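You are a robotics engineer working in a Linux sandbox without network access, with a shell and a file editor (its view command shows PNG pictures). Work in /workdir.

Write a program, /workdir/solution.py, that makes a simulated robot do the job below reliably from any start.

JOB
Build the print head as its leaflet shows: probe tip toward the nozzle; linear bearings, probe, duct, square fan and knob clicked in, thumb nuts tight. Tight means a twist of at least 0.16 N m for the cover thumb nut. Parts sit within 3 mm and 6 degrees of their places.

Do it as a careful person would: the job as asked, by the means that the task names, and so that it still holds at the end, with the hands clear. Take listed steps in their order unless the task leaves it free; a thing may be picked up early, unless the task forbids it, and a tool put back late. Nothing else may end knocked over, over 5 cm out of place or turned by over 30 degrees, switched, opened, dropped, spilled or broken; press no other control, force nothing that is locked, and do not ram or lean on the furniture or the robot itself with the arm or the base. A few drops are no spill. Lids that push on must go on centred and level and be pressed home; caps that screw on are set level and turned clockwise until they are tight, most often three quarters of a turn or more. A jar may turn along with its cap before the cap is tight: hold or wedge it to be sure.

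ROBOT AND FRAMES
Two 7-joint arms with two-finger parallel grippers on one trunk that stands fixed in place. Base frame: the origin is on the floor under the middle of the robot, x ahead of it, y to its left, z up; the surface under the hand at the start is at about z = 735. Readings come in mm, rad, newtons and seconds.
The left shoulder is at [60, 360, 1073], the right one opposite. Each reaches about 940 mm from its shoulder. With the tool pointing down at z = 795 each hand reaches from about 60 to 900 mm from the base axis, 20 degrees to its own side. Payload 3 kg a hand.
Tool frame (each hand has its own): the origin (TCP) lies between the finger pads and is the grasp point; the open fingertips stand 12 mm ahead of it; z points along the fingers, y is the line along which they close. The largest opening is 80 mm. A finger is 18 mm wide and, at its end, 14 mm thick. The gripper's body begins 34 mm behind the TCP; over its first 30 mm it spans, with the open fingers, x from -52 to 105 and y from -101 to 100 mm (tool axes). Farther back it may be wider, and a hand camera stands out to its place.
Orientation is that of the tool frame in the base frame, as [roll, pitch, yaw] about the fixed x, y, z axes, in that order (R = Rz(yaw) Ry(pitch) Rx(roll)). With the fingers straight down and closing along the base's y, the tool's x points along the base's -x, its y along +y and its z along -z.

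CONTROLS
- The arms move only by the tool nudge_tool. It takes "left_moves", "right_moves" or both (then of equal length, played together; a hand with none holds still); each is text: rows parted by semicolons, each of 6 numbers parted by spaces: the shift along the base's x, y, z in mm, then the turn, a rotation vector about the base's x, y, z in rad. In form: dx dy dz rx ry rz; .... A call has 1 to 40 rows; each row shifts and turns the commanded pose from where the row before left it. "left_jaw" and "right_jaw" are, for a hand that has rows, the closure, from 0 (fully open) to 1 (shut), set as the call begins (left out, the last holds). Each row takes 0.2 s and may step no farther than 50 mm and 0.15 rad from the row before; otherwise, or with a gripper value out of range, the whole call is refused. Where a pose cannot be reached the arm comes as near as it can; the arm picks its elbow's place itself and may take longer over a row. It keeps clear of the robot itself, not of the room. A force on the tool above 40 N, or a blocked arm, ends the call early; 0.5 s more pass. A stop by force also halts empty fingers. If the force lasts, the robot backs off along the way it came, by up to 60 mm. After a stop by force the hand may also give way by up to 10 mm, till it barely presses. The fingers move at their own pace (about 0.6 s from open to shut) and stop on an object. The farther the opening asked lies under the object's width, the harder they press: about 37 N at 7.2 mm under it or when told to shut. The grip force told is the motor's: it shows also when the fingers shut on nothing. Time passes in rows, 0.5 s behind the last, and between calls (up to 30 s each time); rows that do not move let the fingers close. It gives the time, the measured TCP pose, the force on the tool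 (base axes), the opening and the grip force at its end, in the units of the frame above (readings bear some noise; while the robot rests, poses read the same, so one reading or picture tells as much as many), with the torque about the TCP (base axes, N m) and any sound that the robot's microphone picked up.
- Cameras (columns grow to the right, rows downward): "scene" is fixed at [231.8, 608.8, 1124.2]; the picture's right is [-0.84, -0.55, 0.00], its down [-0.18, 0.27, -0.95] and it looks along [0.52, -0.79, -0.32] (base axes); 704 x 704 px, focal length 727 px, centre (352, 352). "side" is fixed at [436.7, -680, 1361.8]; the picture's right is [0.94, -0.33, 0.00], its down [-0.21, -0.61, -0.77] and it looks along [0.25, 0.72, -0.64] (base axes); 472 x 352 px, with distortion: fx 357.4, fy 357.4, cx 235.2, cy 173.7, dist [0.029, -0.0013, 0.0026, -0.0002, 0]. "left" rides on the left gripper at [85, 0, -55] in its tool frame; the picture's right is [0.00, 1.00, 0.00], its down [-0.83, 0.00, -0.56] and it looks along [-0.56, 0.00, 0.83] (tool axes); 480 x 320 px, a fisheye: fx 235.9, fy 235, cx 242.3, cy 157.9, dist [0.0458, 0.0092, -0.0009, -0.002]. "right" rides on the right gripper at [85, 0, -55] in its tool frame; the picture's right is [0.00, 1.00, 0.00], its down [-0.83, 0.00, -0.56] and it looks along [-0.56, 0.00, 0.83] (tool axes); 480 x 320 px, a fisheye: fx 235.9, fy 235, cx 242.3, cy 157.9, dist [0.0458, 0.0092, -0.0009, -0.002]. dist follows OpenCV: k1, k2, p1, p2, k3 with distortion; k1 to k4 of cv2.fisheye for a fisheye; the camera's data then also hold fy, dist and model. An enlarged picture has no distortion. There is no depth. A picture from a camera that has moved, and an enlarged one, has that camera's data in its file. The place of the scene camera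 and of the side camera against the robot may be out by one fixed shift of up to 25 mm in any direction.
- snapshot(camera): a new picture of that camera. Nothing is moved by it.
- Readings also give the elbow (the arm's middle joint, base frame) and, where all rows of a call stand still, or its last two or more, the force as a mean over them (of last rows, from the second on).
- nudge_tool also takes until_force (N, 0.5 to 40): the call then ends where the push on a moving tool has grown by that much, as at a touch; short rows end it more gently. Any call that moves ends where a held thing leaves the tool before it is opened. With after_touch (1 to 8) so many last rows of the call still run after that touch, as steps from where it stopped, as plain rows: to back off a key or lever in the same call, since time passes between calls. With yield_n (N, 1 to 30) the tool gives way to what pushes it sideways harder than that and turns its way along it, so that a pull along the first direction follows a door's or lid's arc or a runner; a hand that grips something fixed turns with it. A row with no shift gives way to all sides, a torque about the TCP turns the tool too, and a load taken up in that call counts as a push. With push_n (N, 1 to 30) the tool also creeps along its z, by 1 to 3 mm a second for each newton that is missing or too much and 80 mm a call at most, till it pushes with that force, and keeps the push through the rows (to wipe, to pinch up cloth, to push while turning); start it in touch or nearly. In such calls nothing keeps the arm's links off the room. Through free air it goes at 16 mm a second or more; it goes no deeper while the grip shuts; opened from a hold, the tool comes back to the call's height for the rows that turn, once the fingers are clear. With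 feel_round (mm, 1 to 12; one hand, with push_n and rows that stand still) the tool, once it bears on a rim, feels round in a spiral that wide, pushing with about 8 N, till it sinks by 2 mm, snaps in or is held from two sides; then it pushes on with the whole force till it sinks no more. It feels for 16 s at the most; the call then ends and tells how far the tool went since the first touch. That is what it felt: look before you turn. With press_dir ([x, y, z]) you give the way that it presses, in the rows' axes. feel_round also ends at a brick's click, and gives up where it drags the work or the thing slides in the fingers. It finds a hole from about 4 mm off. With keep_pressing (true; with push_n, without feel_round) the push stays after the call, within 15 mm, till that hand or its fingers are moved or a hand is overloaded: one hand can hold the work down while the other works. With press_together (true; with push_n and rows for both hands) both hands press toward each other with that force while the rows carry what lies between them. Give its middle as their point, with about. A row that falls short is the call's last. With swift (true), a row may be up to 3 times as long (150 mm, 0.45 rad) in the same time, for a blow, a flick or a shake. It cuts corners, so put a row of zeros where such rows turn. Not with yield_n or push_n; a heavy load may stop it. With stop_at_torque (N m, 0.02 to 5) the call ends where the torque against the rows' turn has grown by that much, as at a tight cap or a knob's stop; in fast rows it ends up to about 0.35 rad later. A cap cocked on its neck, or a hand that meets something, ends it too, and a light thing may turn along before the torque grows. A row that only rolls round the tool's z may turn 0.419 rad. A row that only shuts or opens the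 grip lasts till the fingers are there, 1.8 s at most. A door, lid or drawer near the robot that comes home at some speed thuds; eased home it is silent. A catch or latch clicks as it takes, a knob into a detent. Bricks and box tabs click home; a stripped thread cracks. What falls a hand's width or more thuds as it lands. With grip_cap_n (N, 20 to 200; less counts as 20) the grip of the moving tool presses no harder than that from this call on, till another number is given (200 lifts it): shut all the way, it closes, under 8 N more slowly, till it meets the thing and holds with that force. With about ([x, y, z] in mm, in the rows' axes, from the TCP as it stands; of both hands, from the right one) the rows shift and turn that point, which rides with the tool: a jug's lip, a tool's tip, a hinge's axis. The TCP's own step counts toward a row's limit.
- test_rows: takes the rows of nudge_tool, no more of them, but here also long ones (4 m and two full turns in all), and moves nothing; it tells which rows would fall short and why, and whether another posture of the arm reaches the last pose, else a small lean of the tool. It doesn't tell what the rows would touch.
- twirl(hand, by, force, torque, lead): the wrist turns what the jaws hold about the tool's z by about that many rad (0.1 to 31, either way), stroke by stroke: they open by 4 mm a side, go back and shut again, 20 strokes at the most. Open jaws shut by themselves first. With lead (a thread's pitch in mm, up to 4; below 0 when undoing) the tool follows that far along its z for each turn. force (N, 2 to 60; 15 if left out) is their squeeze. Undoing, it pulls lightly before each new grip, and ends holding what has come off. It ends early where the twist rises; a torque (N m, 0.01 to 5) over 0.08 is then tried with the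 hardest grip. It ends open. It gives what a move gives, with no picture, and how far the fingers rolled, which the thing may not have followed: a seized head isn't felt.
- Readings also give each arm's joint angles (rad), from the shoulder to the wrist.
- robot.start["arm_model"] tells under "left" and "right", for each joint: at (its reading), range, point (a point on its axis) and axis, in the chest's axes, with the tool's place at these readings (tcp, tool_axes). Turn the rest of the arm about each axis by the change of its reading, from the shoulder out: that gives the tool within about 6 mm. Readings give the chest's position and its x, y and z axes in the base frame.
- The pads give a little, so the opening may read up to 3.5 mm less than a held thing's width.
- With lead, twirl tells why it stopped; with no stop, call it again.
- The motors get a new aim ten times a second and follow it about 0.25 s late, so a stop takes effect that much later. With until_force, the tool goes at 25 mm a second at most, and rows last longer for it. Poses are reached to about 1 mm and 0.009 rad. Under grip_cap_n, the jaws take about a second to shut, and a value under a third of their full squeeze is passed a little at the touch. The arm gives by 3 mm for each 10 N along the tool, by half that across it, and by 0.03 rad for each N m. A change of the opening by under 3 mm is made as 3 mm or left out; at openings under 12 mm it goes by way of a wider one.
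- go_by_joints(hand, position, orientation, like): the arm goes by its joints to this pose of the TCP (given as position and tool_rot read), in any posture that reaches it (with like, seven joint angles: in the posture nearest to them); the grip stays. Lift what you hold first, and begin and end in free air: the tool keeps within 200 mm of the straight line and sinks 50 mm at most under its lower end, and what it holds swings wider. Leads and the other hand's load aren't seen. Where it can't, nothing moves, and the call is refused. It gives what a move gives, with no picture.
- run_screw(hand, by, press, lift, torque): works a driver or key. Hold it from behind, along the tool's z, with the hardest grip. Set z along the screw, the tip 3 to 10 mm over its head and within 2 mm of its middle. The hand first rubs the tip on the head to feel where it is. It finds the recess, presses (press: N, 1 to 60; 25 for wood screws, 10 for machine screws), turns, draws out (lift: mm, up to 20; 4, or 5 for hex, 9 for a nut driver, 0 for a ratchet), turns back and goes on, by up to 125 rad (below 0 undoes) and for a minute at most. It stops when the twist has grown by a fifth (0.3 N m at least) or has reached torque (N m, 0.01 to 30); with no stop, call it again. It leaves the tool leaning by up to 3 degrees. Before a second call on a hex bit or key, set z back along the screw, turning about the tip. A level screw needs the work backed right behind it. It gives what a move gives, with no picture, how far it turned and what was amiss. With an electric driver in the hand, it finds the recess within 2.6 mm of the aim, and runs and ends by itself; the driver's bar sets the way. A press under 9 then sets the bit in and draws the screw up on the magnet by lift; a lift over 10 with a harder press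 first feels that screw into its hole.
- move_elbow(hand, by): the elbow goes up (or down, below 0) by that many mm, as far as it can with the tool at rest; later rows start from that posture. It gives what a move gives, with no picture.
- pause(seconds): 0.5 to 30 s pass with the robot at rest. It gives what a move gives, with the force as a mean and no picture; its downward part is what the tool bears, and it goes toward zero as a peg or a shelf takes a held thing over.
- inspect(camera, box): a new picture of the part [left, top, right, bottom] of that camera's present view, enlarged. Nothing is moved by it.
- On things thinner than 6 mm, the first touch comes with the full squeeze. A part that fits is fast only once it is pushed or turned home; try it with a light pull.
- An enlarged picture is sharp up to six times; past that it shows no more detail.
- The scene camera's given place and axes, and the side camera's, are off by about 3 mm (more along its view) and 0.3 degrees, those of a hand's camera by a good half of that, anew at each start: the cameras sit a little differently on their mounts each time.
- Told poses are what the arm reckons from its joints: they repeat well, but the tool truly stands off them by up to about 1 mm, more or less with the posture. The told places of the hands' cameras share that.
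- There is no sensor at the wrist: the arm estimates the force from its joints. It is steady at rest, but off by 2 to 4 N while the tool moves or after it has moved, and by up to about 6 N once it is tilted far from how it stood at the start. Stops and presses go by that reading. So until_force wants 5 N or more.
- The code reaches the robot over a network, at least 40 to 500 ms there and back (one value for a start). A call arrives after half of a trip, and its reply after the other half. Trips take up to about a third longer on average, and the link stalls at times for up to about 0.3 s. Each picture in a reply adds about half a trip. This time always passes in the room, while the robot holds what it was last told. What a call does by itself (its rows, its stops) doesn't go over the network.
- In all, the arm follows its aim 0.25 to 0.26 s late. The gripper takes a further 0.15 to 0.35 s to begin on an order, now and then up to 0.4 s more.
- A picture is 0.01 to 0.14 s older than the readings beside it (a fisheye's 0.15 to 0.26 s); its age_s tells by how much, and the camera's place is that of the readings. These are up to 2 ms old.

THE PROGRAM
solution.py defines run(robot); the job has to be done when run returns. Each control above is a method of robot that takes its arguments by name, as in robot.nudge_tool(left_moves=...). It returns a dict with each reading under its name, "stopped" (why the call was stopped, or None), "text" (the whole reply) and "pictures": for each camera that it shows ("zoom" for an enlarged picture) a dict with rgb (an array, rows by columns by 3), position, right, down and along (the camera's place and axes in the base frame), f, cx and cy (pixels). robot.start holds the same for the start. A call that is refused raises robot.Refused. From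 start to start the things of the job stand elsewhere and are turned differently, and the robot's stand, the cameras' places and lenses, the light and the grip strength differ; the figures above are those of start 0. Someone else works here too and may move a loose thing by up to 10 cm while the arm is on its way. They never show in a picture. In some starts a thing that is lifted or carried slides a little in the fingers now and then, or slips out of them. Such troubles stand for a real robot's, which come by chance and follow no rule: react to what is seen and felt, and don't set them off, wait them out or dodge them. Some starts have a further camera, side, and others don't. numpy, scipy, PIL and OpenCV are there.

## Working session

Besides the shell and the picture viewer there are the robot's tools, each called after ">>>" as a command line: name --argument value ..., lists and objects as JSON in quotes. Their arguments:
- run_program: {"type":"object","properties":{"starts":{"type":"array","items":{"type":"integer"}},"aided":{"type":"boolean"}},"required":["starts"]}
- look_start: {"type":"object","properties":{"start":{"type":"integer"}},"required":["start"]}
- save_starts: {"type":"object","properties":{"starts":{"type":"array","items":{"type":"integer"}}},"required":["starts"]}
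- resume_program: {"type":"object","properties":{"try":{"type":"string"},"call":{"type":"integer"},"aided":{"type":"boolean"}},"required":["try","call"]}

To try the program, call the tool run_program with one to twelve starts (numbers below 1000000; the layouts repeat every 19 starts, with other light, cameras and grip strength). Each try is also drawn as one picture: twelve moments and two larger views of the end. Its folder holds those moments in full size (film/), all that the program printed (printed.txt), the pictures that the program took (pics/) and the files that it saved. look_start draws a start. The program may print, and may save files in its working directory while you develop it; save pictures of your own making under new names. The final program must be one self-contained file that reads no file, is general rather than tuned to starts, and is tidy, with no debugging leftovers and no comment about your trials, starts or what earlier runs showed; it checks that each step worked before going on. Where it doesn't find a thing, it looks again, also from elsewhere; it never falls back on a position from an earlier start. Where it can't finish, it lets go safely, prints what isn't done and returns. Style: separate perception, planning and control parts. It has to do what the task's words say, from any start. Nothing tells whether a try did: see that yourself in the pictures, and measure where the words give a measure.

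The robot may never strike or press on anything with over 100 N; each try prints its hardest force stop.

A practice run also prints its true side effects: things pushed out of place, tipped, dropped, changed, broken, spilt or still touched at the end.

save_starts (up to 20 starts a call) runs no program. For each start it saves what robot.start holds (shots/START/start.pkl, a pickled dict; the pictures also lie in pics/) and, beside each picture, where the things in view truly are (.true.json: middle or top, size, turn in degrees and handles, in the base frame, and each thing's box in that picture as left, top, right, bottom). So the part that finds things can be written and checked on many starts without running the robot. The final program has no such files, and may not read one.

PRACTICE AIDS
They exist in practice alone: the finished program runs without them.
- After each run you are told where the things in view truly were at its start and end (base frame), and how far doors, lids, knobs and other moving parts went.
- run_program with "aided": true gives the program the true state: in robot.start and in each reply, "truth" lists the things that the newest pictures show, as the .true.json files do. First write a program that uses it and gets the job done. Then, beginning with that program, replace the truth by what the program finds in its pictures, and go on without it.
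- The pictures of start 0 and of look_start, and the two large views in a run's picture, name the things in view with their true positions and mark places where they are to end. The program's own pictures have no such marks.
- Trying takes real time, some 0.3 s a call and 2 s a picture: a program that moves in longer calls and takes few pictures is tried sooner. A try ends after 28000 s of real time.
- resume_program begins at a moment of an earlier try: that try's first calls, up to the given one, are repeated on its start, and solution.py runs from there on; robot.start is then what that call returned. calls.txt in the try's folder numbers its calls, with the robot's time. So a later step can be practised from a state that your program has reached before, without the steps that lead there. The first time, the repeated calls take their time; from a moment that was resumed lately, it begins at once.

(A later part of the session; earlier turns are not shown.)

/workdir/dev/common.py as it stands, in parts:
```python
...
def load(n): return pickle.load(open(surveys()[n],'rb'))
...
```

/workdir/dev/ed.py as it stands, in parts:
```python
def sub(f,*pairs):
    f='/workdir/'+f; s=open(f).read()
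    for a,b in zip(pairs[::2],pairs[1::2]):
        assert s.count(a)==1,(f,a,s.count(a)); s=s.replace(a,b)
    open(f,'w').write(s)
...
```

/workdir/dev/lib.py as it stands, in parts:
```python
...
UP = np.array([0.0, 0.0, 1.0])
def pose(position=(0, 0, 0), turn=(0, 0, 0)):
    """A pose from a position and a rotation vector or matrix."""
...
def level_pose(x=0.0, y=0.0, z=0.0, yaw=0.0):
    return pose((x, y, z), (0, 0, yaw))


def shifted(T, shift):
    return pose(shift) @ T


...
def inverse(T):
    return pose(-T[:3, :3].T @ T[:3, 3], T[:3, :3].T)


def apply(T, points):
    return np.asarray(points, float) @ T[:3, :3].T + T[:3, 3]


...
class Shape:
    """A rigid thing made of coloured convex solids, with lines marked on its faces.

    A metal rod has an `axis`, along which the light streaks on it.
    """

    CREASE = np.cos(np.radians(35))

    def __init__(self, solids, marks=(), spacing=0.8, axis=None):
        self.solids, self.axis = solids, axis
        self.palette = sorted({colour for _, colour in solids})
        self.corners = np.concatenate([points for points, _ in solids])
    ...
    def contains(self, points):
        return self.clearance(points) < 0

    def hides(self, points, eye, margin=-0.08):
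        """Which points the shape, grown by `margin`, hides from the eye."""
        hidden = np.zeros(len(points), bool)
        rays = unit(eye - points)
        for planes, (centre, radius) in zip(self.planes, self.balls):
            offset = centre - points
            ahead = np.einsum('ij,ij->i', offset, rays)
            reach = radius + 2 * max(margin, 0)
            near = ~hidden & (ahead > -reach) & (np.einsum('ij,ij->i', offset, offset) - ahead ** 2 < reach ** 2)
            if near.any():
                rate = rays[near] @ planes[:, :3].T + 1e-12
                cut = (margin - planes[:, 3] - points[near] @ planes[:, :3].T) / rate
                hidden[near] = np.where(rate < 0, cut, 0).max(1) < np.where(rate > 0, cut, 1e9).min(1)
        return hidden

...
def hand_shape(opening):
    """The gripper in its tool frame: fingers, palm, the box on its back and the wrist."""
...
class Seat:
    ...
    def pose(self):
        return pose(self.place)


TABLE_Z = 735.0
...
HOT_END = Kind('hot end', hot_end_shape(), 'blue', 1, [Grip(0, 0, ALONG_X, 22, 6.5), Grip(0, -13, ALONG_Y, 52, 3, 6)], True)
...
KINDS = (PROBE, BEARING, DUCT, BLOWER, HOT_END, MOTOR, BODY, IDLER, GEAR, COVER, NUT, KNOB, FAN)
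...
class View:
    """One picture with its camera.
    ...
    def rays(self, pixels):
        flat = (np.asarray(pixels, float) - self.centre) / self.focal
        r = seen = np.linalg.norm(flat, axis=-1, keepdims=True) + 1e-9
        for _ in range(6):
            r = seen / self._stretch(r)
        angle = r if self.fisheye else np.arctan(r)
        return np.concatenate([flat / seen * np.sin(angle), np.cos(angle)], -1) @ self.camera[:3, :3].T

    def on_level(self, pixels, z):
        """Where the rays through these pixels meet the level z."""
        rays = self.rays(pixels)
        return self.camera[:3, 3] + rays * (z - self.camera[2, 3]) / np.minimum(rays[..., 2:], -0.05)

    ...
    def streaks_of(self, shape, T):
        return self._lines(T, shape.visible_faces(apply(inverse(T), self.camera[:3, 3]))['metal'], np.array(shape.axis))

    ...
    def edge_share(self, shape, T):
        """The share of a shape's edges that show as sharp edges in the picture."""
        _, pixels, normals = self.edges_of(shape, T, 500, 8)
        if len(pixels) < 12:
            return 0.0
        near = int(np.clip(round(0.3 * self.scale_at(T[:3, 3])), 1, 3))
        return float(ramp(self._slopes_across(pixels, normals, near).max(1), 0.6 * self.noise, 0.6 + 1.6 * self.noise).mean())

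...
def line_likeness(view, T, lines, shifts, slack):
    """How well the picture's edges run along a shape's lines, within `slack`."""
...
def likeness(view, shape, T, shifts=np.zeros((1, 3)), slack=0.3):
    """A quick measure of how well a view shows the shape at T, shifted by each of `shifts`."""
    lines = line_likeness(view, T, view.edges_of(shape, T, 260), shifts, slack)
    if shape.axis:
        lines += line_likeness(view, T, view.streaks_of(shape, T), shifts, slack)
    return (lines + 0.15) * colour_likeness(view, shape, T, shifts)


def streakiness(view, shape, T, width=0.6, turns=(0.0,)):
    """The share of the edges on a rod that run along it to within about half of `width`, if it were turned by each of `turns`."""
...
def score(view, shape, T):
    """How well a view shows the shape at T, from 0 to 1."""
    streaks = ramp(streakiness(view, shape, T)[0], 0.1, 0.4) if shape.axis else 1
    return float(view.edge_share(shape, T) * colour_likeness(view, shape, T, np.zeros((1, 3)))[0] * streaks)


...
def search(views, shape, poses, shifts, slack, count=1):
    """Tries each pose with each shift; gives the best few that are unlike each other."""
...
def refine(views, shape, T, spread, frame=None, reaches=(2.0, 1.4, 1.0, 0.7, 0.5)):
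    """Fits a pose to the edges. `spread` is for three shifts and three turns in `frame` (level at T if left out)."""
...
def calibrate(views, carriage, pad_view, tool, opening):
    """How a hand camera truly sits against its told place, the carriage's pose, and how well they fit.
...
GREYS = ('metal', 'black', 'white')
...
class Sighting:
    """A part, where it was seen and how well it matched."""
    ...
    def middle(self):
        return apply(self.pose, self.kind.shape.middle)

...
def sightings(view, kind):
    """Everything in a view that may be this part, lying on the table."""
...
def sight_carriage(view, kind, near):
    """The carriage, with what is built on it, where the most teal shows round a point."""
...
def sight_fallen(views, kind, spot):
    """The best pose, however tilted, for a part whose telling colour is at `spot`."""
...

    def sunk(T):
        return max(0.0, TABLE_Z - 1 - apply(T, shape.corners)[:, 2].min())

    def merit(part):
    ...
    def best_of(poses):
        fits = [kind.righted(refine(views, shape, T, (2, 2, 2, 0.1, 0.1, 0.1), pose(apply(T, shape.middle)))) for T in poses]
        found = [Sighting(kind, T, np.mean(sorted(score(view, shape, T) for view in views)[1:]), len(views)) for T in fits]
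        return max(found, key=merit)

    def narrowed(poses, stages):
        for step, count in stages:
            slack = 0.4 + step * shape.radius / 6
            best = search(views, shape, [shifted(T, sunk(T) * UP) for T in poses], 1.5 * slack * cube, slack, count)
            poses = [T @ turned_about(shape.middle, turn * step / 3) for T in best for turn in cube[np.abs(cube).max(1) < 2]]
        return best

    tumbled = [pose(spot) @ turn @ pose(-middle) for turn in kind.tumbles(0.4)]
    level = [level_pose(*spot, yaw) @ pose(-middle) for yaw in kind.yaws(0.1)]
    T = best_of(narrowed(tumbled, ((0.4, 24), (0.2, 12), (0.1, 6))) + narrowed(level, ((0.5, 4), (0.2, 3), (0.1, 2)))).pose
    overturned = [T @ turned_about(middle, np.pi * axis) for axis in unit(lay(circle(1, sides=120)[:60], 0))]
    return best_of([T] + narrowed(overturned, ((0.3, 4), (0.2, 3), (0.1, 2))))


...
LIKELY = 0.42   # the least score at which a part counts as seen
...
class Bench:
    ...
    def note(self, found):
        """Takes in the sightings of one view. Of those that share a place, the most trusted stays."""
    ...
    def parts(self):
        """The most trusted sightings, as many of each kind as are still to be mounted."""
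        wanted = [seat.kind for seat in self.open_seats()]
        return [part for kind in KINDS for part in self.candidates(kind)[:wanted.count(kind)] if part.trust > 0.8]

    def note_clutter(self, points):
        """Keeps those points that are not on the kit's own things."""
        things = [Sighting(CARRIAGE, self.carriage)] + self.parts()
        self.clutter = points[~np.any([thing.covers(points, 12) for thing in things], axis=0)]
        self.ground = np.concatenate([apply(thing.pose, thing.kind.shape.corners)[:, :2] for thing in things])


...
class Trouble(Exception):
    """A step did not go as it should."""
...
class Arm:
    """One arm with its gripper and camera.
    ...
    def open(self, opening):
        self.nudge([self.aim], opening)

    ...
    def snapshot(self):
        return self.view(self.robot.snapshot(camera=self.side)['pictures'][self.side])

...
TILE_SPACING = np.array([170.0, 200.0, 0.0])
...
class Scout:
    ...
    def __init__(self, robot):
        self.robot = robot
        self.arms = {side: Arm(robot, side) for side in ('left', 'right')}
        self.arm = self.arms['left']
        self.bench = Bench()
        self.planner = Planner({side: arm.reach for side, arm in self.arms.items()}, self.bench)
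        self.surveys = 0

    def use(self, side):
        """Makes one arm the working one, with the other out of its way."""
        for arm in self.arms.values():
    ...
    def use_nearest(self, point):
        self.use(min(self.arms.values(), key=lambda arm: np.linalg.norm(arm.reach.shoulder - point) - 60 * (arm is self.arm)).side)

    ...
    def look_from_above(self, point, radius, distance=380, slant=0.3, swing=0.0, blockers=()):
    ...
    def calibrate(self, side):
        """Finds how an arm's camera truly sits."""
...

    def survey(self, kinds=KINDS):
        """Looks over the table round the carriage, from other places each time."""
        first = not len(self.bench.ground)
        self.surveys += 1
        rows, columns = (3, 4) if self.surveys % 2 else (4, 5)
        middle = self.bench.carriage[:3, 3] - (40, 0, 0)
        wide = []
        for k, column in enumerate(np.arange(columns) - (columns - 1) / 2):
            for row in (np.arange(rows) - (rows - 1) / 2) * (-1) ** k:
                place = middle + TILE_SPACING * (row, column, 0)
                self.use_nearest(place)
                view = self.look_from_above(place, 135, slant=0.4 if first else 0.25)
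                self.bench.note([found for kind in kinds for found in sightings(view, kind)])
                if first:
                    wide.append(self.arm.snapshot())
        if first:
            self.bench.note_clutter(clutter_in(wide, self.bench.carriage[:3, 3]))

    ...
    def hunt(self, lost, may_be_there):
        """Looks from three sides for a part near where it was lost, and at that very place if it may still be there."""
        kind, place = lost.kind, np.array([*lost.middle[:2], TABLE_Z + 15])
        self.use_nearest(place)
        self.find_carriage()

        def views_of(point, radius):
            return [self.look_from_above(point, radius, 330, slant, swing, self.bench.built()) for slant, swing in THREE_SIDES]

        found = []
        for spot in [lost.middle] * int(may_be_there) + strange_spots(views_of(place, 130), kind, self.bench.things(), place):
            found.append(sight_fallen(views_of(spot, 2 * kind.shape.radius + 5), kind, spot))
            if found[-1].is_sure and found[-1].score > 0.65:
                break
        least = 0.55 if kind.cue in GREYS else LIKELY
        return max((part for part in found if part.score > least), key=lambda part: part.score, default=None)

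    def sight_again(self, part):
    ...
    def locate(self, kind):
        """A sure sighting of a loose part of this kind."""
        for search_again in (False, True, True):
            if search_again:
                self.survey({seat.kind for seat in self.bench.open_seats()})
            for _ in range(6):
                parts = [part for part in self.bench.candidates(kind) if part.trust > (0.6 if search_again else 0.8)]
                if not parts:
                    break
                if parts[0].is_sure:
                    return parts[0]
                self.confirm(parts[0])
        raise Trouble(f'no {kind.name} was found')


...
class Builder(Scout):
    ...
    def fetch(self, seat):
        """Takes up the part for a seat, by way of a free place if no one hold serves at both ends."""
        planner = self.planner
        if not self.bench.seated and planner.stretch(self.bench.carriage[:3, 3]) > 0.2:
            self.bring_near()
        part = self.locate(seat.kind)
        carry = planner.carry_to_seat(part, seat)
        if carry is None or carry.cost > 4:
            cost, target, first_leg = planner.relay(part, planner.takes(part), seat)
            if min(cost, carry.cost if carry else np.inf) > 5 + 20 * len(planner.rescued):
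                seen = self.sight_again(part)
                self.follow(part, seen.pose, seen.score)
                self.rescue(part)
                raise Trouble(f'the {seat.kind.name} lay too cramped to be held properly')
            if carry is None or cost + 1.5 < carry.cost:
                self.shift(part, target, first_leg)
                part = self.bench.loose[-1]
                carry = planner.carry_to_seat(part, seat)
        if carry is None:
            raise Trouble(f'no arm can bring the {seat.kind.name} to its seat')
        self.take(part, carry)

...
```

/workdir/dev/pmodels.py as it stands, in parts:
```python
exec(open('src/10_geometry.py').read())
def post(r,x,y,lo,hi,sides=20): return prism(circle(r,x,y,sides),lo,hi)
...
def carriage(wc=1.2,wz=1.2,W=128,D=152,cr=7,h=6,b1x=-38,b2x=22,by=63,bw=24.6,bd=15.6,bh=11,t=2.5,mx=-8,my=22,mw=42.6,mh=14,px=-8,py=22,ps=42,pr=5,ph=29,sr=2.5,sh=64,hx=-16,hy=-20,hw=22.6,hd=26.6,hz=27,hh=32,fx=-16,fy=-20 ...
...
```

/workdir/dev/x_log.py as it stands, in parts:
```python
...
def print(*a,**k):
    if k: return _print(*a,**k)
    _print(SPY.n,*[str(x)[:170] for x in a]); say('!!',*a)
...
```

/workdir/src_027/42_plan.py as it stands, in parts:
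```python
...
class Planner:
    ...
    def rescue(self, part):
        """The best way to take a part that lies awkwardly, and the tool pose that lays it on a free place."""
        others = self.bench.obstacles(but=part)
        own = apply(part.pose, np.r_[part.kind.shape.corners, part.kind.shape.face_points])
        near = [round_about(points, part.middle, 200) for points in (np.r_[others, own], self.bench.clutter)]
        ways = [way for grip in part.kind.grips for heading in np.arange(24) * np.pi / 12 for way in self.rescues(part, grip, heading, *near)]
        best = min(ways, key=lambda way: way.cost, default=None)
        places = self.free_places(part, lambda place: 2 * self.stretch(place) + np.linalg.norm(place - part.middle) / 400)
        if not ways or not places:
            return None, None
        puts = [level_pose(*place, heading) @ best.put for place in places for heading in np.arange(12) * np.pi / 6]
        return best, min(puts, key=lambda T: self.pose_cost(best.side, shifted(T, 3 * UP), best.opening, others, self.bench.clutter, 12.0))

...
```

```bash
cd /workdir; cat > dev/sheet.py <<'EOF'
import sys
from PIL import Image, ImageDraw
run=sys.argv[1]; ns=sys.argv[2:]; S=300; C=min(4,len(ns)) if len(ns)%3 else 3
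if len(ns)>9: C=6 if len(ns)%6==0 else 5; S=250
out=Image.new('RGB',(C*S,S*((len(ns)+C-1)//C)))
for k,n in enumerate(ns):
    im=Image.open(f'/workdir/runs/{run}/pics/{int(n):03d}_zoom.png').convert('RGB').resize((S,S),Image.LANCZOS)
    ImageDraw.Draw(im).text((4,4),n,fill=(255,255,0)); out.paste(im,(k%C*S,k//C*S))
out.save('/workdir/pics/sheet.png')
EOF
python3 dev/sheet.py 038_start124 198 201 203 206 208 212 224 226 229 233 235 238; cd runs/038_start124; python3 - <<'EOF'
import json,glob,re,numpy as np
ps=sorted(glob.glob('pics/*_zoom.json'),key=lambda p:int(re.search(r'(\d+)_zoom',p).group(1)))
for p in ps[75:95]:
    d=json.load(open(p)); pos=np.array(d['position']); R=np.array([d['right'],d['down'],d['along']]).T
    ray=R@np.array([(240-d['cx'])/d['f'],(240-d['cy'])/d['f'],1]); pt=pos+ray*(745-pos[2])/ray[2]
    print(p[5:8],pt[:2].round(),'r',round(240/d['f']*np.linalg.norm(pt-pos)),end=' | ')
EOF
```

```text
270 [ 517. -361.] r 63 | 274 [ 588. -433.] r 68 | 277 [ 587. -372.] r 68 | 280 [ 560. -403.] r 67 | 284 [ 589. -440.] r 64 | 286 [ 591. -403.] r 65 | 288 [ 572. -421.] r 64 | 292 [ 224. -496.] r 142 | 295 [ 393. -497.] r 142 | 297 [ 563. -497.] r 142 | 299 [ 734. -498.] r 143 | 301 [ 734. -298.] r 142 | 303 [ 563. -299.] r 143 | 305 [ 393. -299.] r 142 | 307 [ 224. -301.] r 143 | 309 [ 227. -102.] r 142 | 312 [ 394. -102.] r 142 | 314 [ 565. -100.] r 142 | 316 [ 734. -100.] r 142 | 321 [733. 103.] r 142 | 
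```

View /workdir/pics/sheet.png

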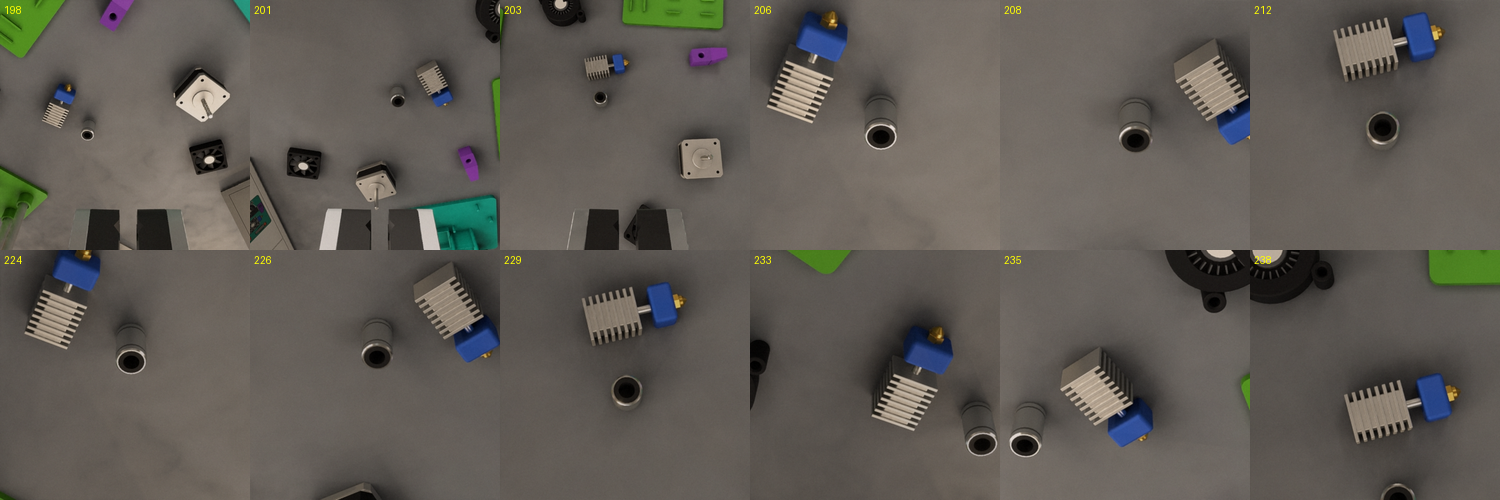

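```bash
cd /workdir; ls runs/038_start124/pics | grep png | head -16 | tr '\n' ' '; cat > dev/offline.py <<'EOF'
"""Views from the pics folder of a clean run."""
import json,glob,re,numpy as np, lib
from PIL import Image
def pic(run,n,cam='zoom'):
    p=f'/workdir/runs/{run}/pics/{int(n):03d}_{cam}'
    d=json.load(open(p+'.json')); d['rgb']=np.array(Image.open(p+'.png').convert('RGB')); return d
def zooms(run):
    return sorted(int(re.search(r'(\d+)_zoom',p).group(1)) for p in glob.glob(f'/workdir/runs/{run}/pics/*_zoom.png'))
import pickle
_s=pickle.load(open('/workdir/shots/0/start.pkl','rb'))
class _R: start=_s
MOUNT=lib.Arm(_R,'right').mount
def calib(run,side):
    z=zooms(run); ns=z[1:6] if side=='left' else z[7:12]
    views=[lib.View(pic(run,n)) for n in ns]
    for v in views[:4]: v.blockers=[(lib.hand_shape(80),v.told@lib.inverse(MOUNT))]
    e,c,m=lib.calibrate(views[:4],lib.sight_carriage(views[0],lib.CARRIAGE,views[0].on_level(views[0].size/2,735)).pose,views[4],views[4].told@lib.inverse(MOUNT),80)
    return e,views[0].table_colour,c,m
def view(run,n,cal):
    return lib.View(pic(run,n),cal[0],usual_table=cal[1])
EOF
cd dev; cat > t30.py <<'EOF'
from offline import *
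import time
run='038_start124'
cal=calib(run,'right'); pickle.dump(cal,open('/workdir/data/cal124.pkl','wb'))
print(cal[0][:3,3].round(1),cal[2][:3,3].round(1),round(cal[3],2))
k=lib.BEARING
for ns,spot in (((206,208,212),(532,-359,753)),((233,235,238),(477,-367,745)),((256,258,261),(532,-359,753))):
    vs=[view(run,n,cal) for n in ns]
    t=time.time(); s=lib.sight_fallen(vs,k,np.array(spot,float))
    def rep(T): return [(round(v.edge_share(k.shape,T),2),round(float(lib.streakiness(v,k.shape,T)[0]),2),round(lib.score(v,k.shape,T),2)) for v in vs]
    print(ns,s.middle.round(1),'axis',s.pose[:3,0].round(2),round(s.score,2),rep(s.pose),round(time.time()-t))
    if spot[0]>500:
        T=lib.pose((532,-359,747),(0,np.pi/2,0))@lib.pose(-k.shape.middle)
        T=lib.refine(vs,k.shape,T,(2,2,2,.01,.01,.01),lib.pose((532,-359,747)))
        print(' true',lib.apply(T,k.shape.middle).round(1),rep(T))
EOF
python3 t30.py
```

```text
000_left.png 000_right.png 000_scene.png 000_side.png 005_zoom.png 007_zoom.png 009_zoom.png 012_zoom.png 014_zoom.png 015_zoom.png 021_zoom.png 024_zoom.png 026_zoom.png 029_zoom.png 031_zoom.png 032_zoom.png [-0.3 -0.1  3.5] [522.7 -97.9 735.2] 0.9
(206, 208, 212) [ 526.  -357.3  761.9] axis [ 0.79 -0.08 -0.61] 0.22 [(0.39, 0.23, 0.16), (0.34, 0.35, 0.28), (0.39, 0.18, 0.1)] 7
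 true [ 533.  -358.6  747.6] [(0.82, 0.11, 0.04), (0.92, 0.13, 0.1), (0.88, 0.0, 0.0)]
(233, 235, 238) [ 491.  -366.1  753.1] axis [-0.97 -0.25 -0.03] 0.74 [(0.72, 0.88, 0.72), (0.75, 0.61, 0.75), (0.66, 0.71, 0.66)] 7
(256, 258, 261) [ 525.4 -356.5  761.2] axis [ 0.81 -0.11 -0.58] 0.24 [(0.41, 0.23, 0.18), (0.35, 0.36, 0.3), (0.38, 0.22, 0.15)] 7
 true [ 532.6 -358.7  747.5] [(0.77, 0.08, 0.0), (0.86, 0.15, 0.15), (0.81, 0.0, 0.0)]
```

```bash
cd /workdir; grep -n "^def \|^class \|    def " src/42_plan.py; sed -n '/^def pinches/,/^class Planner/p' src/42_plan.py; sed -n '/    def rescue/,/    def [a-z_]*(self.*):$/p' src/42_plan.py; cat dev/x_flip.py
```

```text
2:def outer_points(shape):
9:def hand_clearance(tool, opening, points, enough=20.0):
21:class Hold:
28:    def tool(self):
41:def holds_of(kind):
47:class Stance:
55:class Carry:
65:class Rescue:
75:def lowest_of_hand(tool):
79:def drawn_back(tool):
83:def pinches(kind):
90:def topplings(kind):
105:def righting(kind, held):
122:def round_about(points, place, radius):
126:class Planner:
129:    def __init__(self, reaches, bench):
135:    def pose_cost(self, side, tool, opening, obstacles, clutter, room):
146:    def stances(self, kind, T, obstacles, plays, room, among=None):
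158:    def best_carry(self, takes, puts):
164:    def takes(self, part, T=None, among=None):
167:    def puts(self, part, seat):
171:    def carry_to_seat(self, part, seat):
175:    def hold_in_seat(self, side, seat):
180:    def carry_to_table(self, part, target):
184:    def free_places(self, part, wish, keep_off=np.zeros((0, 3)), count=3):
198:    def stretch(self, place):
203:    def relay(self, part, takes, seat=None, keep_off=np.zeros((0, 3))):
216:    def rescues(self, part, middle, axis, width, heading, obstacles, clutter):
241:    def rescue(self, part):
259:    def overlook(self, side, mount, tool, target):
263:    def handy_pose(self):
277:    def in_the_way(self, carriage):
281:    def way(self, side, start, goal, opening, load=None, but=None):
290:    def lowest_free(self, tool_at, heights, opening):
295:    def upright_at(self, side, point, heading, obstacles):
303:    def stroke(self, side, point, opening):
318:def passes(tool, obstacles, opening, load):
def pinches(kind):
    """The middle, closing direction and width of each of a part's grips. A long plate may also be taken by its faces."""
    faces = [((24, 0, 3.4), UP, 7)] if kind.shape.high[0] > FULL_OPENING / 2 else []
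    return [((grip.x, grip.y, grip.tips + 4), level_pose(yaw=grip.closing)[:3, 0], grip.width) for grip in kind.grips] + faces


@lru_cache(maxsize=None)
def topplings(kind):
    """Directions all round a part, and the tilt at which it comes to rest when it is let go with each of them upward."""
    k = np.arange(2000)
    z = 1 - (k + 0.5) / 1000
    ups = np.c_[np.sqrt(1 - z ** 2) * np.cos(2.39996 * k), np.sqrt(1 - z ** 2) * np.sin(2.39996 * k), z]
    hulls = [ConvexHull(points) for points, _ in kind.shape.solids]
    weight_at = np.average([hull.points.mean(0) for hull in hulls], axis=0, weights=[hull.volume for hull in hulls])
    heights = ((weight_at - kind.shape.corners) @ ups.T).max(0)
    near = cKDTree(ups).query(ups, 9)[1]
    rests = near[k, heights[near].argmin(1)]
    for _ in range(7):
        rests = rests[rests]
    return ups, np.array([kind.tilt(up) for up in ups[rests]])


def righting(kind, held):
    """The tool pose that lays a held part down most nearly upright, round the origin, and its cost.

    An overturned part takes two goes, of which the first has to get it onto its side.
    """
    ups, tilts = topplings(kind)
    options = []
    for lean, aside in [(lean, 0.0) for lean in np.arange(-0.6, 1.31, 0.05)] + [(0.0, -0.35), (0.0, 0.35)]:
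        tool = tool_pose((0, 0, 0), 0.0, lean) @ pose(turn=(aside, 0, 0))
        corners, up = apply(tool @ held, kind.shape.corners), (tool @ held)[2, :3]
        tool = shifted(tool, -np.append(corners.mean(0)[:2], corners[:, 2].min()))
        drop = max(0.0, 1 - lowest_of_hand(tool))
        at_rest = tilts[ups @ up > np.cos(0.2)]
        options.append((kind.tilt(up) + 2 * np.mean(at_rest ** 2) + 0.3 * abs(lean) + abs(aside) + (drop / 8) ** 2, shifted(tool, drop * UP)))
    return min(options, key=lambda option: option[0])[::-1]


def round_about(points, place, radius):
    return points[np.linalg.norm((points - place)[:, :2], axis=1) < radius]


class Planner:
    def rescues(self, part, middle, axis, width, heading, obstacles, clutter):
        """The ways to take a part by one pinch, with fingers that close level at a heading and so squeeze it into line."""
        closing = tool_pose((0, 0, 0), heading)[:3, 1]
        poses = [part.pose @ twin for twin in part.kind.twins]
        axes = [T[:3, :3] @ axis for T in poses]
        fits = np.abs(np.dot(axes, closing))
        for k in np.flatnonzero(fits > max(0.7, fits.max() - 1e-6))[:2 if middle[0] else 1]:
            skew = np.cross(axes[k], closing) * np.sign(axes[k] @ closing)
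            centre = apply(poses[k], middle)
            dip = width / 2 * abs(axes[k][2])
            for lean, bite in itertools.product((0.0, -0.2, 0.3, -0.45, 0.55, 0.8), (7, 3, 0)):
                tool = tool_pose(centre - dip * UP, heading, lean) @ pose((0, 0, bite - 12))
                if lowest_of_hand(tool) < TABLE_Z - (1 if bite else 4):
                    continue
                tool = shifted(tool, max(0.0, TABLE_Z + 0.5 - lowest_of_hand(tool)) * UP)
                openings = [min(width + 18 * np.linalg.norm(skew) + play, FULL_OPENING) for play in TAKE_PLAYS]
                takes = [min((self.pose_cost(side, tool, opening, obstacles, clutter, 4.0), opening, side) for opening in openings)
                         for side in self.reaches]
                if min(takes)[0] < np.inf:
                    held = inverse(tool) @ turned_about(centre, skew) @ poses[k]
                    put, extra = righting(part.kind, held)
                    extra += 6 * skew @ skew + 0.5 * abs(lean) + (7 - bite) ** 2 / 30
                    extra += sum(gap_between(tool, T) < 8 and angle_between(tool, T) < 0.4 for T in self.rescued)
                    yield from (Rescue(side, tool, opening, held, put, cost + extra) for cost, opening, side in takes if cost < np.inf)

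    def rescue(self, part):

_tilt=Kind.tilt
def _build(self):
    self.prepare()
    rng=np.random.default_rng(int(abs(self.robot.start['left_position'][0])*10))
    kinds=[KNOB,NUT,BLOWER,FAN,BODY,DUCT]; rng.shuffle(kinds)
    more=[GEAR,IDLER]; rng.shuffle(more)
    for kind in [BODY,COVER,BODY,NUT]:
        seat=next(s for s in SEATS if s.kind is kind); seen=[]
        _mount(self,seat); say('> mount ======== FLIP',kind.name)
        try:
            self.planner=Planner(self.planner.reaches,self.bench)
            part=self.locate(kind)
            for go in range(1 if kind.reversible else 3):
                Kind.tilt=lambda s,up:np.pi-np.arccos(np.clip(up[2],-1,1)); topplings.cache_clear()
                try: self.rescue(part)
                except Trouble as t: print('stage',t); self.recover()
                finally: Kind.tilt=_tilt; topplings.cache_clear()
                if not self.lost: break
                part=self.hunt(kind,self.lost.middle); seen.append(part and int(np.degrees(tilt_of(part.pose))))
                if part is None or tilt_of(part.pose)>2.5: break
            self.planner=Planner(self.planner.reaches,self.bench); n0=SPY.n
            if self.lost: self.persist(self.retrieve,seat,tries=3)
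            print('FLIP',kind.name,'staged',seen,'righted from',n0,'in',len(self.planner.rescued))
        except Trouble as t:
            print('FLIP',kind.name,'staged',seen,'FAILED',t)
            with suppress(Trouble): self.recover()
            if self.lost: self.bench.loose.append(Sighting(kind,self.lost.pose,1.0,2))
            self.lost=None
Builder.build=_build
```

```bash
cd /workdir; sed -n '/    def rescue(self/,/    def overlook/p' src/42_plan.py; cat dev/x_log.py | cut -c1-200 | head -70; cat dev/ed.py
```

```text
    def rescue(self, part):
        """The best way to take a part that lies awkwardly and to lay it on a free place."""
        others = self.bench.obstacles(but=part)
        own = apply(part.pose, np.r_[part.kind.shape.corners, part.kind.shape.face_points])
        near = [round_about(points, part.middle, 200) for points in (np.r_[others, own], self.bench.clutter)]
        ways = [way for pinch in pinches(part.kind) for heading in np.arange(24) * np.pi / 12
                for way in self.rescues(part, *pinch, heading, *near)]
        places = self.free_places(part, lambda place: 2 * self.stretch(place) + np.linalg.norm(place - part.middle) / 400, count=5)
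        options = []
        for side in self.reaches:
            for way in sorted((way for way in ways if way.side == side), key=lambda way: way.cost)[:1]:
                for (rank, place), heading in itertools.product(enumerate(places), np.arange(16) * np.pi / 8):
                    put = level_pose(*place, heading) @ way.put
                    cost = max(self.pose_cost(side, T, way.opening, others, self.bench.clutter, 12.0)
                               for T in (shifted(put, 3 * UP), drawn_back(put)))
                    options.append(replace(way, put=put, cost=way.cost + cost + 0.3 * rank))
        return min((way for way in options if way.cost < np.inf), key=lambda way: way.cost, default=None)

    def overlook(self, side, mount, tool, target):


import pickle,time,sys,traceback,io
np.set_printoptions(precision=1,suppress=True,linewidth=200)
LOG=[]; SPY=None; FLOG=open('log.txt','w')
NAMES={'bed probe':'probe','linear bearing':'bearing','air duct':'duct','round blower':'blower','extruder motor':'motor','extruder cover':'cover','cover thumb nut':'thumb nut','feed knob':'knob','head
KIND={k.name:k for k in KINDS+(CARRIAGE,)}
_print=print
def say(*a): _print(SPY.n,*a,file=FLOG,flush=True)
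def print(*a,**k):
    if k: return _print(*a,**k)
    _print(SPY.n,*[str(x)[:170] for x in a]); say('!!',*a)
def true_pose(e):
    k=KIND[NAMES.get(e['name'],e['name'])]
    return k,level_pose(*e['centre'],np.radians(e['yaw']))@pose(-k.shape.middle)
class Spy:
    def __init__(s,r): s.r=r; s.start=r.start; s.Refused=r.Refused; s.n=0; s.f=open('calls2.txt','w')
    def __getattr__(s,name):
        def call(**k):
            try: o=getattr(s.r,name)(**k)
            finally: s.n+=1
            for p in (o.get('pictures') or {}).values(): p['n']=s.n
            side='left' if 'left_moves' in k or k.get('hand')=='left' else 'right'
            if f'{side}_position' in o:
                kk={a[-7:]:(b.count(';')+1 if 'moves' in a else round(float(b),2) if isinstance(b,float) else b) for a,b in k.items()}
                extra=[l for l in o['text'].split('\n') if not l.startswith(('left_','right_','time_s','chest','stops so far')) and 'joints allow' not in l]
                print(s.n,'t%.0f'%o['time_s'],name[:5],side[0],kk,o[side+'_position'],'F',o[side+'_force'],'Mz',o[side+'_moment'][2],'w',o[side+'_grip_width'],o[side+'_gripper_force'],'q',np.array(o[s
            else: print(s.n,name,k.get('camera'),file=s.f,flush=True)
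            return o
        return call
_vinit=View.__init__
def _init(self,picture,*a,**k):
    _vinit(self,picture,*a,**k); self.meta={q:v for q,v in picture.items() if q!='rgb'}
View.__init__=_init
def d6(A,B):
    D=inverse(A)@B; return '%s%s'%(D[:3,3],np.degrees(turn_between(np.eye(4),D)))
def plain(x):
    if isinstance(x,View): return dict(view=x.meta,err=inverse(x.told)@x.camera,told=x.told,blockers=plain(x.blockers),usual=x.usual_table)
    if isinstance(x,Shape): return ('shape',next((q.name for q in KIND.values() if q.shape is x),None) or (len(x.solids)>20 and 'head') or int(round(2*abs(x.corners[:,1][x.corners[:,2]>11]).min())))
    if isinstance(x,Kind): return ('kind',x.name)
    if isinstance(x,Grip): return ('grip',vars(x))
    if isinstance(x,Seat): return ('seat',SEATS.index(x))
    if isinstance(x,Sighting): return ('sighting',x.kind.name,x.pose.copy(),x.score,x.views)
    if isinstance(x,Bench): return ('bench',x.carriage,plain(x.seated),plain(x.loose),x.clutter,x.ground)
    if isinstance(x,(list,tuple)): return [plain(y) for y in x]
    return x
DEPTH=[0]
def record(name,tell):
    f=globals()[name]
    def g(*a):
        if DEPTH[0]: return f(*a)
        args=plain(a); DEPTH[0]+=1
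        try: r=f(*a); t=tell(r,*a)
        finally: DEPTH[0]-=1
        LOG.append((SPY.n,name,args,plain(r)))
        if t: say(name,t)
        return r
    globals()[name]=g
record('sightings',lambda r,v,k:None)
record('sight',lambda r,v,k,*a:'%s %.2f %s'%(k.name,r.score,r.middle))
record('sight_carriage',lambda r,*a:'%.2f %s'%(r.score,r.pose[:3,3]))
record('calibrate',lambda r,*a:'%s %s'%(d6(np.eye(4),r[0]),r[1][:3,3]))
record('fit_lying',lambda r,vs,k,T,*a:'%s %.2f'%(d6(T,r),score(vs[-1],k.shape,r)))
record('fit_closely',lambda r,h,l,k,T:'%s %.2f %.2f'%(d6(T,r),score(h,k.shape,r),score(l,k.shape,r)))
record('strange_spots',lambda r,*a:str(r))
record('sight_fallen',lambda r,vs,k,sp:'%s %.2f %s tilt %.0f'%(k.name,r.score,r.middle,np.degrees(tilt_of(r.pose))))
record('fit_flat',lambda r,vs,sh,T,*a:'%s %.2f'%(d6(T,r),score(vs[-1],sh,r)))
record('fit_swivelled',lambda r,v,sh,T,*a:'%s %.2f'%(d6(T,r),score(v,sh,r)))
record('fit_held',lambda r,v,k,g,tool,held,*a:'%s %.2f'%(d6(np.eye(4),r[0]@inverse(held)),r[1]))
record('fit_seated',lambda r,vs,k,T,*a:'%s %.2f'%(d6(T,r.pose),r.score))
def sub(f,*pairs):
    f='/workdir/'+f; s=open(f).read()
    for a,b in zip(pairs[::2],pairs[1::2]):
        assert s.count(a)==1,(f,a,s.count(a)); s=s.replace(a,b)
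    open(f,'w').write(s)
def between(f,a,b,new):
    f='/workdir/'+f; s=open(f).read(); i=s.index(a); j=s.index(b,i) if b else len(s)
    open(f,'w').write(s[:i]+new+s[j:])
```

```bash
cd /workdir/dev; python3 - <<'EOF'
from ed import sub
sub('src/10_geometry.py',
'''    def hides(self, points, eye, margin=-0.08):''',
'''    def stands_on_end(self, T):
        return abs(T[2, :3] @ self.axis) > 0.9

    def hides(self, points, eye, margin=-0.08):''',
'''A metal rod has an `axis`, along which the light streaks on it.''',
'''A metal rod has an `axis`, along which the light streaks on it unless it stands on end.''')
sub('src/30_view.py',
'''        lines += line_likeness(view, T, view.streaks_of(shape, T), shifts, slack)
''','''        lines += lines if shape.stands_on_end(T) else line_likeness(view, T, view.streaks_of(shape, T), shifts, slack)
''',
'''0.1, 0.4) if shape.axis else 1''','''0.1, 0.4) if shape.axis and not shape.stands_on_end(T) else 1''')
EOF
cat ../src/*.py > lib.py; cat replay.py; cat > t31.py <<'EOF'
from offline import *
run='038_start124'
cal=pickle.load(open('/workdir/data/cal124.pkl','rb'))
k=lib.BEARING
def meet(vs):
    A=np.zeros((3,3)); b=np.zeros(3)
    for v in vs:
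        d=v.rays(v.size/2); P=np.eye(3)-np.outer(d,d); A+=P; b+=P@v.camera[:3,3]
    return np.linalg.solve(A,b)
for ns in ((206,208,212),(215,217,220),(224,226,229),(233,235,238),(256,258,261),(265,267,270),(274,277,280),(284,286,288)):
    vs=[view(run,n,cal) for n in ns]; spot=meet(vs)
    s=lib.sight_fallen(vs,k,spot)
    print(ns,spot.round(),s.middle.round(1),'axis',s.pose[:3,0].round(2),round(s.score,2),[round(lib.score(v,k.shape,s.pose),2) for v in vs])
EOF
python3 t31.py; cd ..; grep -h "sight_fallen" runs/03[2-6]_*/log.txt runs/02[5-8]_*/log.txt | awk '{print $3}' | sort | uniq -c
```

```text
from common import *
import json
class Run:
    def __init__(s,name):
        s.dir=glob.glob('/workdir/runs/%s'%name)[0]; s.log=pickle.load(open(s.dir+'/log.pkl','rb')); s.cache={}
        s.start=int(s.dir.split('start')[1])
    def rgb(s,n):
        fs=sorted((f for f in glob.glob(s.dir+'/pics/*.png') if '/000_' not in f[len(s.dir):]),key=lambda f:int(os.path.basename(f).split('_')[0]))
        ns=[int(l.split()[0]) for l in open(s.dir+'/calls2.txt') if ' inspe' in l or ' snaps' in l]
        return cv2.imread(fs[ns.index(n)-len(ns)])[...,::-1]
    def un(s,x):
        if isinstance(x,dict) and 'view' in x:
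            p=dict(x['view']); p['rgb']=s.rgb(p['n']); v=View(p,x['err'],s.un(x['blockers']),x['told'],x['usual']); v.n=p['n']; return v
        if isinstance(x,tuple) and len(x) and isinstance(x[0],str):
            t=x[0]
            if t=='shape': return KIND.get(x[1],CARRIAGE).shape if isinstance(x[1],str) else hand_shape(x[1])
            if t=='kind': return KIND.get(x[1])
            if t=='grip': return Grip(**x[1])
            if t=='seat': return SEATS[x[1]]
            if t=='sighting': return Sighting(KIND.get(x[1]),*x[2:])
            if t=='bench': return Bench(x[1],s.un(x[2]),s.un(x[3]),*x[4:])
        if isinstance(x,list): return [s.un(y) for y in x]
        return x
    def find(s,name,lo=0,hi=10**9): return [e for e in s.log if e[1]==name and lo<=e[0]<=hi]
    def get(s,name,n,k=0):
        e=s.find(name,n,n)[k]; return s.un(e[2]),s.un(e[3])
    def reaches(s):
        st=pickle.load(open('/workdir/shots/%d/start.pkl'%(s.start%19),'rb'))
        return {side:Reach(pose(st['chest position'],np.array(st['chest axes']).T),st['arm_model'][side]) for side in ('left','right')}
def plan_map(bench,z=0.6):
    im=np.full((int(1000*z),int(1300*z),3),255,np.uint8)
    px=lambda p:np.c_[(650-p[:,1])*z,(1100-p[:,0])*z].round().astype(int)
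    c=bench.clutter[np.argsort(bench.clutter[:,2])]
    for p,h in zip(px(c),c[:,2]-TABLE_Z):
        cv2.circle(im,tuple(map(int,p)),2,tuple(int(v) for v in cv2.applyColorMap(np.uint8([[min(255,max(h,0))]]),cv2.COLORMAP_JET)[0,0,::-1]),-1)
    for name,sh,T in [('',CARRIAGE.shape,bench.carriage)]+[(p.kind.name[:4]+'%d'%p.views,p.kind.shape,p.pose) for p in bench.loose]:
        q=px(apply(T,sh.corners)); cv2.polylines(im,[cv2.convexHull(q.astype(np.int32))],True,(0,0,0),1); cv2.putText(im,name,tuple(map(int,q.max(0))),0,0.35,(0,0,0),1)
    return im
(206, 208, 212) [ 533. -361.  750.] [ 533.5 -358.1  747.2] axis [-0.    0.01 -1.  ] 0.96 [0.9, 0.93, 0.98]
(215, 217, 220) [ 681. -359.  803.] [ 680.7 -362.9  810.1] axis [0.16 0.06 0.99] 0.18 [0.11, 0.24, 0.09]
(224, 226, 229) [ 530. -359.  775.] [ 533.9 -359.1  767.2] axis [ 0.1  -0.01  0.99] 0.67 [0.37, 0.41, 0.93]
(233, 235, 238) [ 476. -368.  744.] [ 491.1 -365.2  753.5] axis [-0.96 -0.26 -0.07] 0.72 [0.71, 0.73, 0.64]
(256, 258, 261) [ 530. -360.  751.] [ 533.6 -358.3  747.1] axis [ 0.01 -0.   -1.  ] 0.94 [0.96, 0.93, 0.56]
(265, 267, 270) [ 523. -363.  774.] [ 530.5 -355.9  766.3] axis [-0.25  0.24  0.94] 0.55 [0.62, 0.34, 0.47]
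(274, 277, 280) [ 569. -405.  796.] [ 562.8 -404.1  806.8] axis [-0.3   0.31 -0.9 ] 0.13 [0.13, 0.1, 0.13]
(284, 286, 288) [ 578. -423.  776.] [ 580.2 -426.6  766.8] axis [-0.17  0.38 -0.91] 0.13 [0.14, 0.1, 0.11]
      5 bearing
     60 blower
      1 cover
      2 drive
      2 duct
      5 extruder
      8 hot
      2 idler
      6 knob
      2 motor
      4 probe
      5 square
      5 thumb
```

```bash
cd /workdir/dev; python3 - <<'EOF'
from ed import sub
sub('src/32_find.py',
'''    def sunk(T):
        return max(0.0, TABLE_Z - 1 - apply(T, shape.corners)[:, 2].min())
''','''    def height(T):
        return apply(T, shape.corners)[:, 2].min() - TABLE_Z

    def sunk(T):
        return max(0.0, -1 - height(T))
''',
'''    return best_of([T] + narrowed(overturned''','''    return best_of([T, shifted(T, -height(T) * UP)] + narrowed(overturned''')
sub('src/34_bench.py',
'''    def note_clutter(self, points):''','''    def has_room_for(self, part):
        """Whether a part can be where it seems to be, without running into another."""
        points = apply(part.pose, part.kind.shape.face_points)
        return all(other.kind.shape.contains(apply(inverse(other.pose), points)).mean() < 0.1 for other in self.parts() if other.is_sure)

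    def note_clutter(self, points):''')
sub('src/55_hands.py',
'''        self.surveys = 0

''','''        self.surveys = 0
        self.hunted = []    # the places round which a lost part has been sought in vain

''',
'''            found.append(sight_fallen(views_of(spot, 2 * kind.shape.radius + 5), kind, spot))
            if found[-1].is_sure and found[-1].score > 0.65:
                break
        least = 0.55 if kind.cue in GREYS else LIKELY
        return max((part for part in found if part.score > least), key=lambda part: part.score, default=None)
''','''            part = sight_fallen(views_of(spot, 2 * kind.shape.radius + 5), kind, spot)
            if part.score > (0.55 if kind.cue in GREYS else LIKELY) and self.bench.has_room_for(part):
                found.append(part)
                if part.is_sure and part.score > 0.65:
                    break
        self.hunted = [] if found else self.hunted + [place]
        return max(found, key=lambda part: part.score, default=None)

    def place_to_hunt(self):
        """Of the places that have not been searched for a lost part, the nearest to where it was lost."""
        start = self.hunted[0] if self.hunted else self.bench.carriage[:3, 3]
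        return min(self.tiles(3, 5), key=lambda place: (sum(np.linalg.norm(place - tried) < 50 for tried in self.hunted),
                                                        np.linalg.norm(place - start)))
''',
'''    def survey(self, kinds=KINDS):''','''    def tiles(self, rows, columns):
        """Places that cover the table round the carriage, each next to the one before."""
        middle = self.bench.carriage[:3, 3] - (40, 0, 0)
        return [middle + TILE_SPACING * (row, column, 0) for k, column in enumerate(np.arange(columns) - (columns - 1) / 2)
                for row in (np.arange(rows) - (rows - 1) / 2) * (-1) ** k]

    def survey(self, kinds=KINDS):''',
'''        rows, columns = (3, 4) if self.surveys % 2 else (4, 5)
        middle = self.bench.carriage[:3, 3] - (40, 0, 0)
        wide = []
        for k, column in enumerate(np.arange(columns) - (columns - 1) / 2):
            for row in (np.arange(rows) - (rows - 1) / 2) * (-1) ** k:
                place = middle + TILE_SPACING * (row, column, 0)
                self.use_nearest(place)
                view = self.look_from_above(place, 135, slant=0.4 if first else 0.25)
                self.bench.note([found for kind in kinds for found in sightings(view, kind)])
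                if first:
                    wide.append(self.arm.snapshot())
''','''        wide = []
        for place in self.tiles(3, 4) if self.surveys % 2 else self.tiles(4, 5):
            self.use_nearest(place)
            view = self.look_from_above(place, 135, slant=0.4 if first else 0.25)
            self.bench.note([found for kind in kinds for found in sightings(view, kind)])
            if first:
                wide.append(self.arm.snapshot())
''',
'''        """A sure sighting of a loose part of this kind."""''','''        """A sure sighting of a part of this kind that lies properly on the table, if there is one."""''',
'''        raise Trouble(f'no {kind.name} was found')
''','''        return None
''')
sub('src/60_build.py',
'''        part = self.locate(seat.kind)
''','''        part = self.locate(seat.kind)
        if part is None:
            self.lost = Sighting(seat.kind, pose(self.place_to_hunt()))
            raise Trouble(f'no {seat.kind.name} was found')
''')
EOF
cat ../src/*.py > lib.py; cat >> t31.py <<'EOF'
    H=lib.level_pose(489,-355,743,np.radians(-166))@lib.pose(-lib.HOT_END.shape.middle)
    print('    in hot end',lib.HOT_END.shape.contains(lib.apply(lib.inverse(H)@s.pose,k.shape.face_points)).mean().round(2))
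EOF
python3 t31.py; sed -n '70,200p' x_log.py | cut -c1-180
```

```text
(206, 208, 212) [ 533. -361.  750.] [ 533.5 -358.1  747.2] axis [-0.    0.01 -1.  ] 0.96 [0.9, 0.93, 0.98]
    in hot end 0.0
(215, 217, 220) [ 681. -359.  803.] [ 680.7 -362.9  810.1] axis [0.16 0.06 0.99] 0.18 [0.11, 0.24, 0.09]
    in hot end 0.0
(224, 226, 229) [ 530. -359.  775.] [ 533.4 -359.2  748.7] axis [-0.1   0.01 -1.  ] 0.74 [0.63, 0.76, 0.73]
    in hot end 0.0
(233, 235, 238) [ 476. -368.  744.] [ 491.1 -365.2  753.5] axis [-0.96 -0.26 -0.07] 0.72 [0.71, 0.73, 0.64]
    in hot end 0.2
(256, 258, 261) [ 530. -360.  751.] [ 533.6 -358.3  747.1] axis [ 0.01 -0.   -1.  ] 0.94 [0.96, 0.93, 0.56]
    in hot end 0.0
(265, 267, 270) [ 523. -363.  774.] [ 530.5 -355.9  766.3] axis [-0.25  0.24  0.94] 0.55 [0.62, 0.34, 0.47]
    in hot end 0.0
(274, 277, 280) [ 569. -405.  796.] [ 562.8 -404.1  806.8] axis [-0.3   0.31 -0.9 ] 0.13 [0.13, 0.1, 0.13]
    in hot end 0.0
(284, 286, 288) [ 578. -423.  776.] [ 580.2 -426.6  766.8] axis [-0.17  0.38 -0.91] 0.13 [0.14, 0.1, 0.11]
    in hot end 0.0
record('fit_seated',lambda r,vs,k,T,*a:'%s %.2f'%(d6(T,r.pose),r.score))
record('offset_along',lambda r,*a:'%.2f'%r)
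record('clutter_in',lambda r,*a:len(r))
def trace(name,tell,after=None):
    f=getattr(Builder,name)
    def g(self,*a):
        if tell: say('>',name,tell(self,*a))
        r=f(self,*a)
        if after: say('<',name,after(self,r))
        return r
    setattr(Builder,name,g)
def _mount(b,seat):
    LOG.append((SPY.n,'mount',plain([seat,b.bench]),{s:(a.mount_error,a.usual_table,a.aim,a.mount) for s,a in b.arms.items()}))
    pickle.dump(LOG,open('log.pkl','wb')); return '======== '+seat.kind.name
trace('mount',_mount)
trace('take',lambda b,p,c:'%s %s %.2f v%d %s g%d f%d lean %.2f play %d cost %.1f'%(p.kind.name,p.middle,p.score,p.views,c.side,p.kind.grips.index(c.hold.grip),c.hold.flipped,c.hold
trace('rescue',lambda b,p:p.kind.name,lambda b,r:'')
trace('lay_down',lambda b,T,s:T[:3,3]); trace('press',lambda b,s:'',lambda b,r:b.arm.sounds)
trace('turn_nut',None,lambda b,r:'%.2f %.2f push %.1f'%(b.turned,r,(b.arm.tool-b.arm.aim)[2,3])); trace('screw',lambda b,s:'',lambda b,r:r)
_resc=Planner.rescue
def _rs(self,part):
    LOG.append((SPY.n,'rescue',plain([part,self.bench]),None)); w=_resc(self,part); put=w and w.put
    if w: say('way',w.side,w.take[:3,3],'lean %.2f > %.2f open %.0f cost %.1f tilt after %.0f'%(np.arcsin(w.take[2,0]),np.arcsin(put[2,0]),w.opening,w.cost,np.degrees(part.kind.til
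    return w
Planner.rescue=_rs
_lower=Arm.lower
def _lw(self,goal,force,*a):
    r=_lower(self,goal,force,*a); say('lower',force,r,(self.tool-goal)[:3,3],self.sounds); return r
Arm.lower=_lw
_run=run
def run(robot):
    global SPY
    SPY=Spy(robot); t0=time.time()
    try: _run(SPY)
    except Exception: traceback.print_exc(file=sys.stdout)
    pickle.dump(LOG,open('log.pkl','wb')); _print('real %.0f cpu %.0f'%(time.time()-t0,time.process_time()))
```

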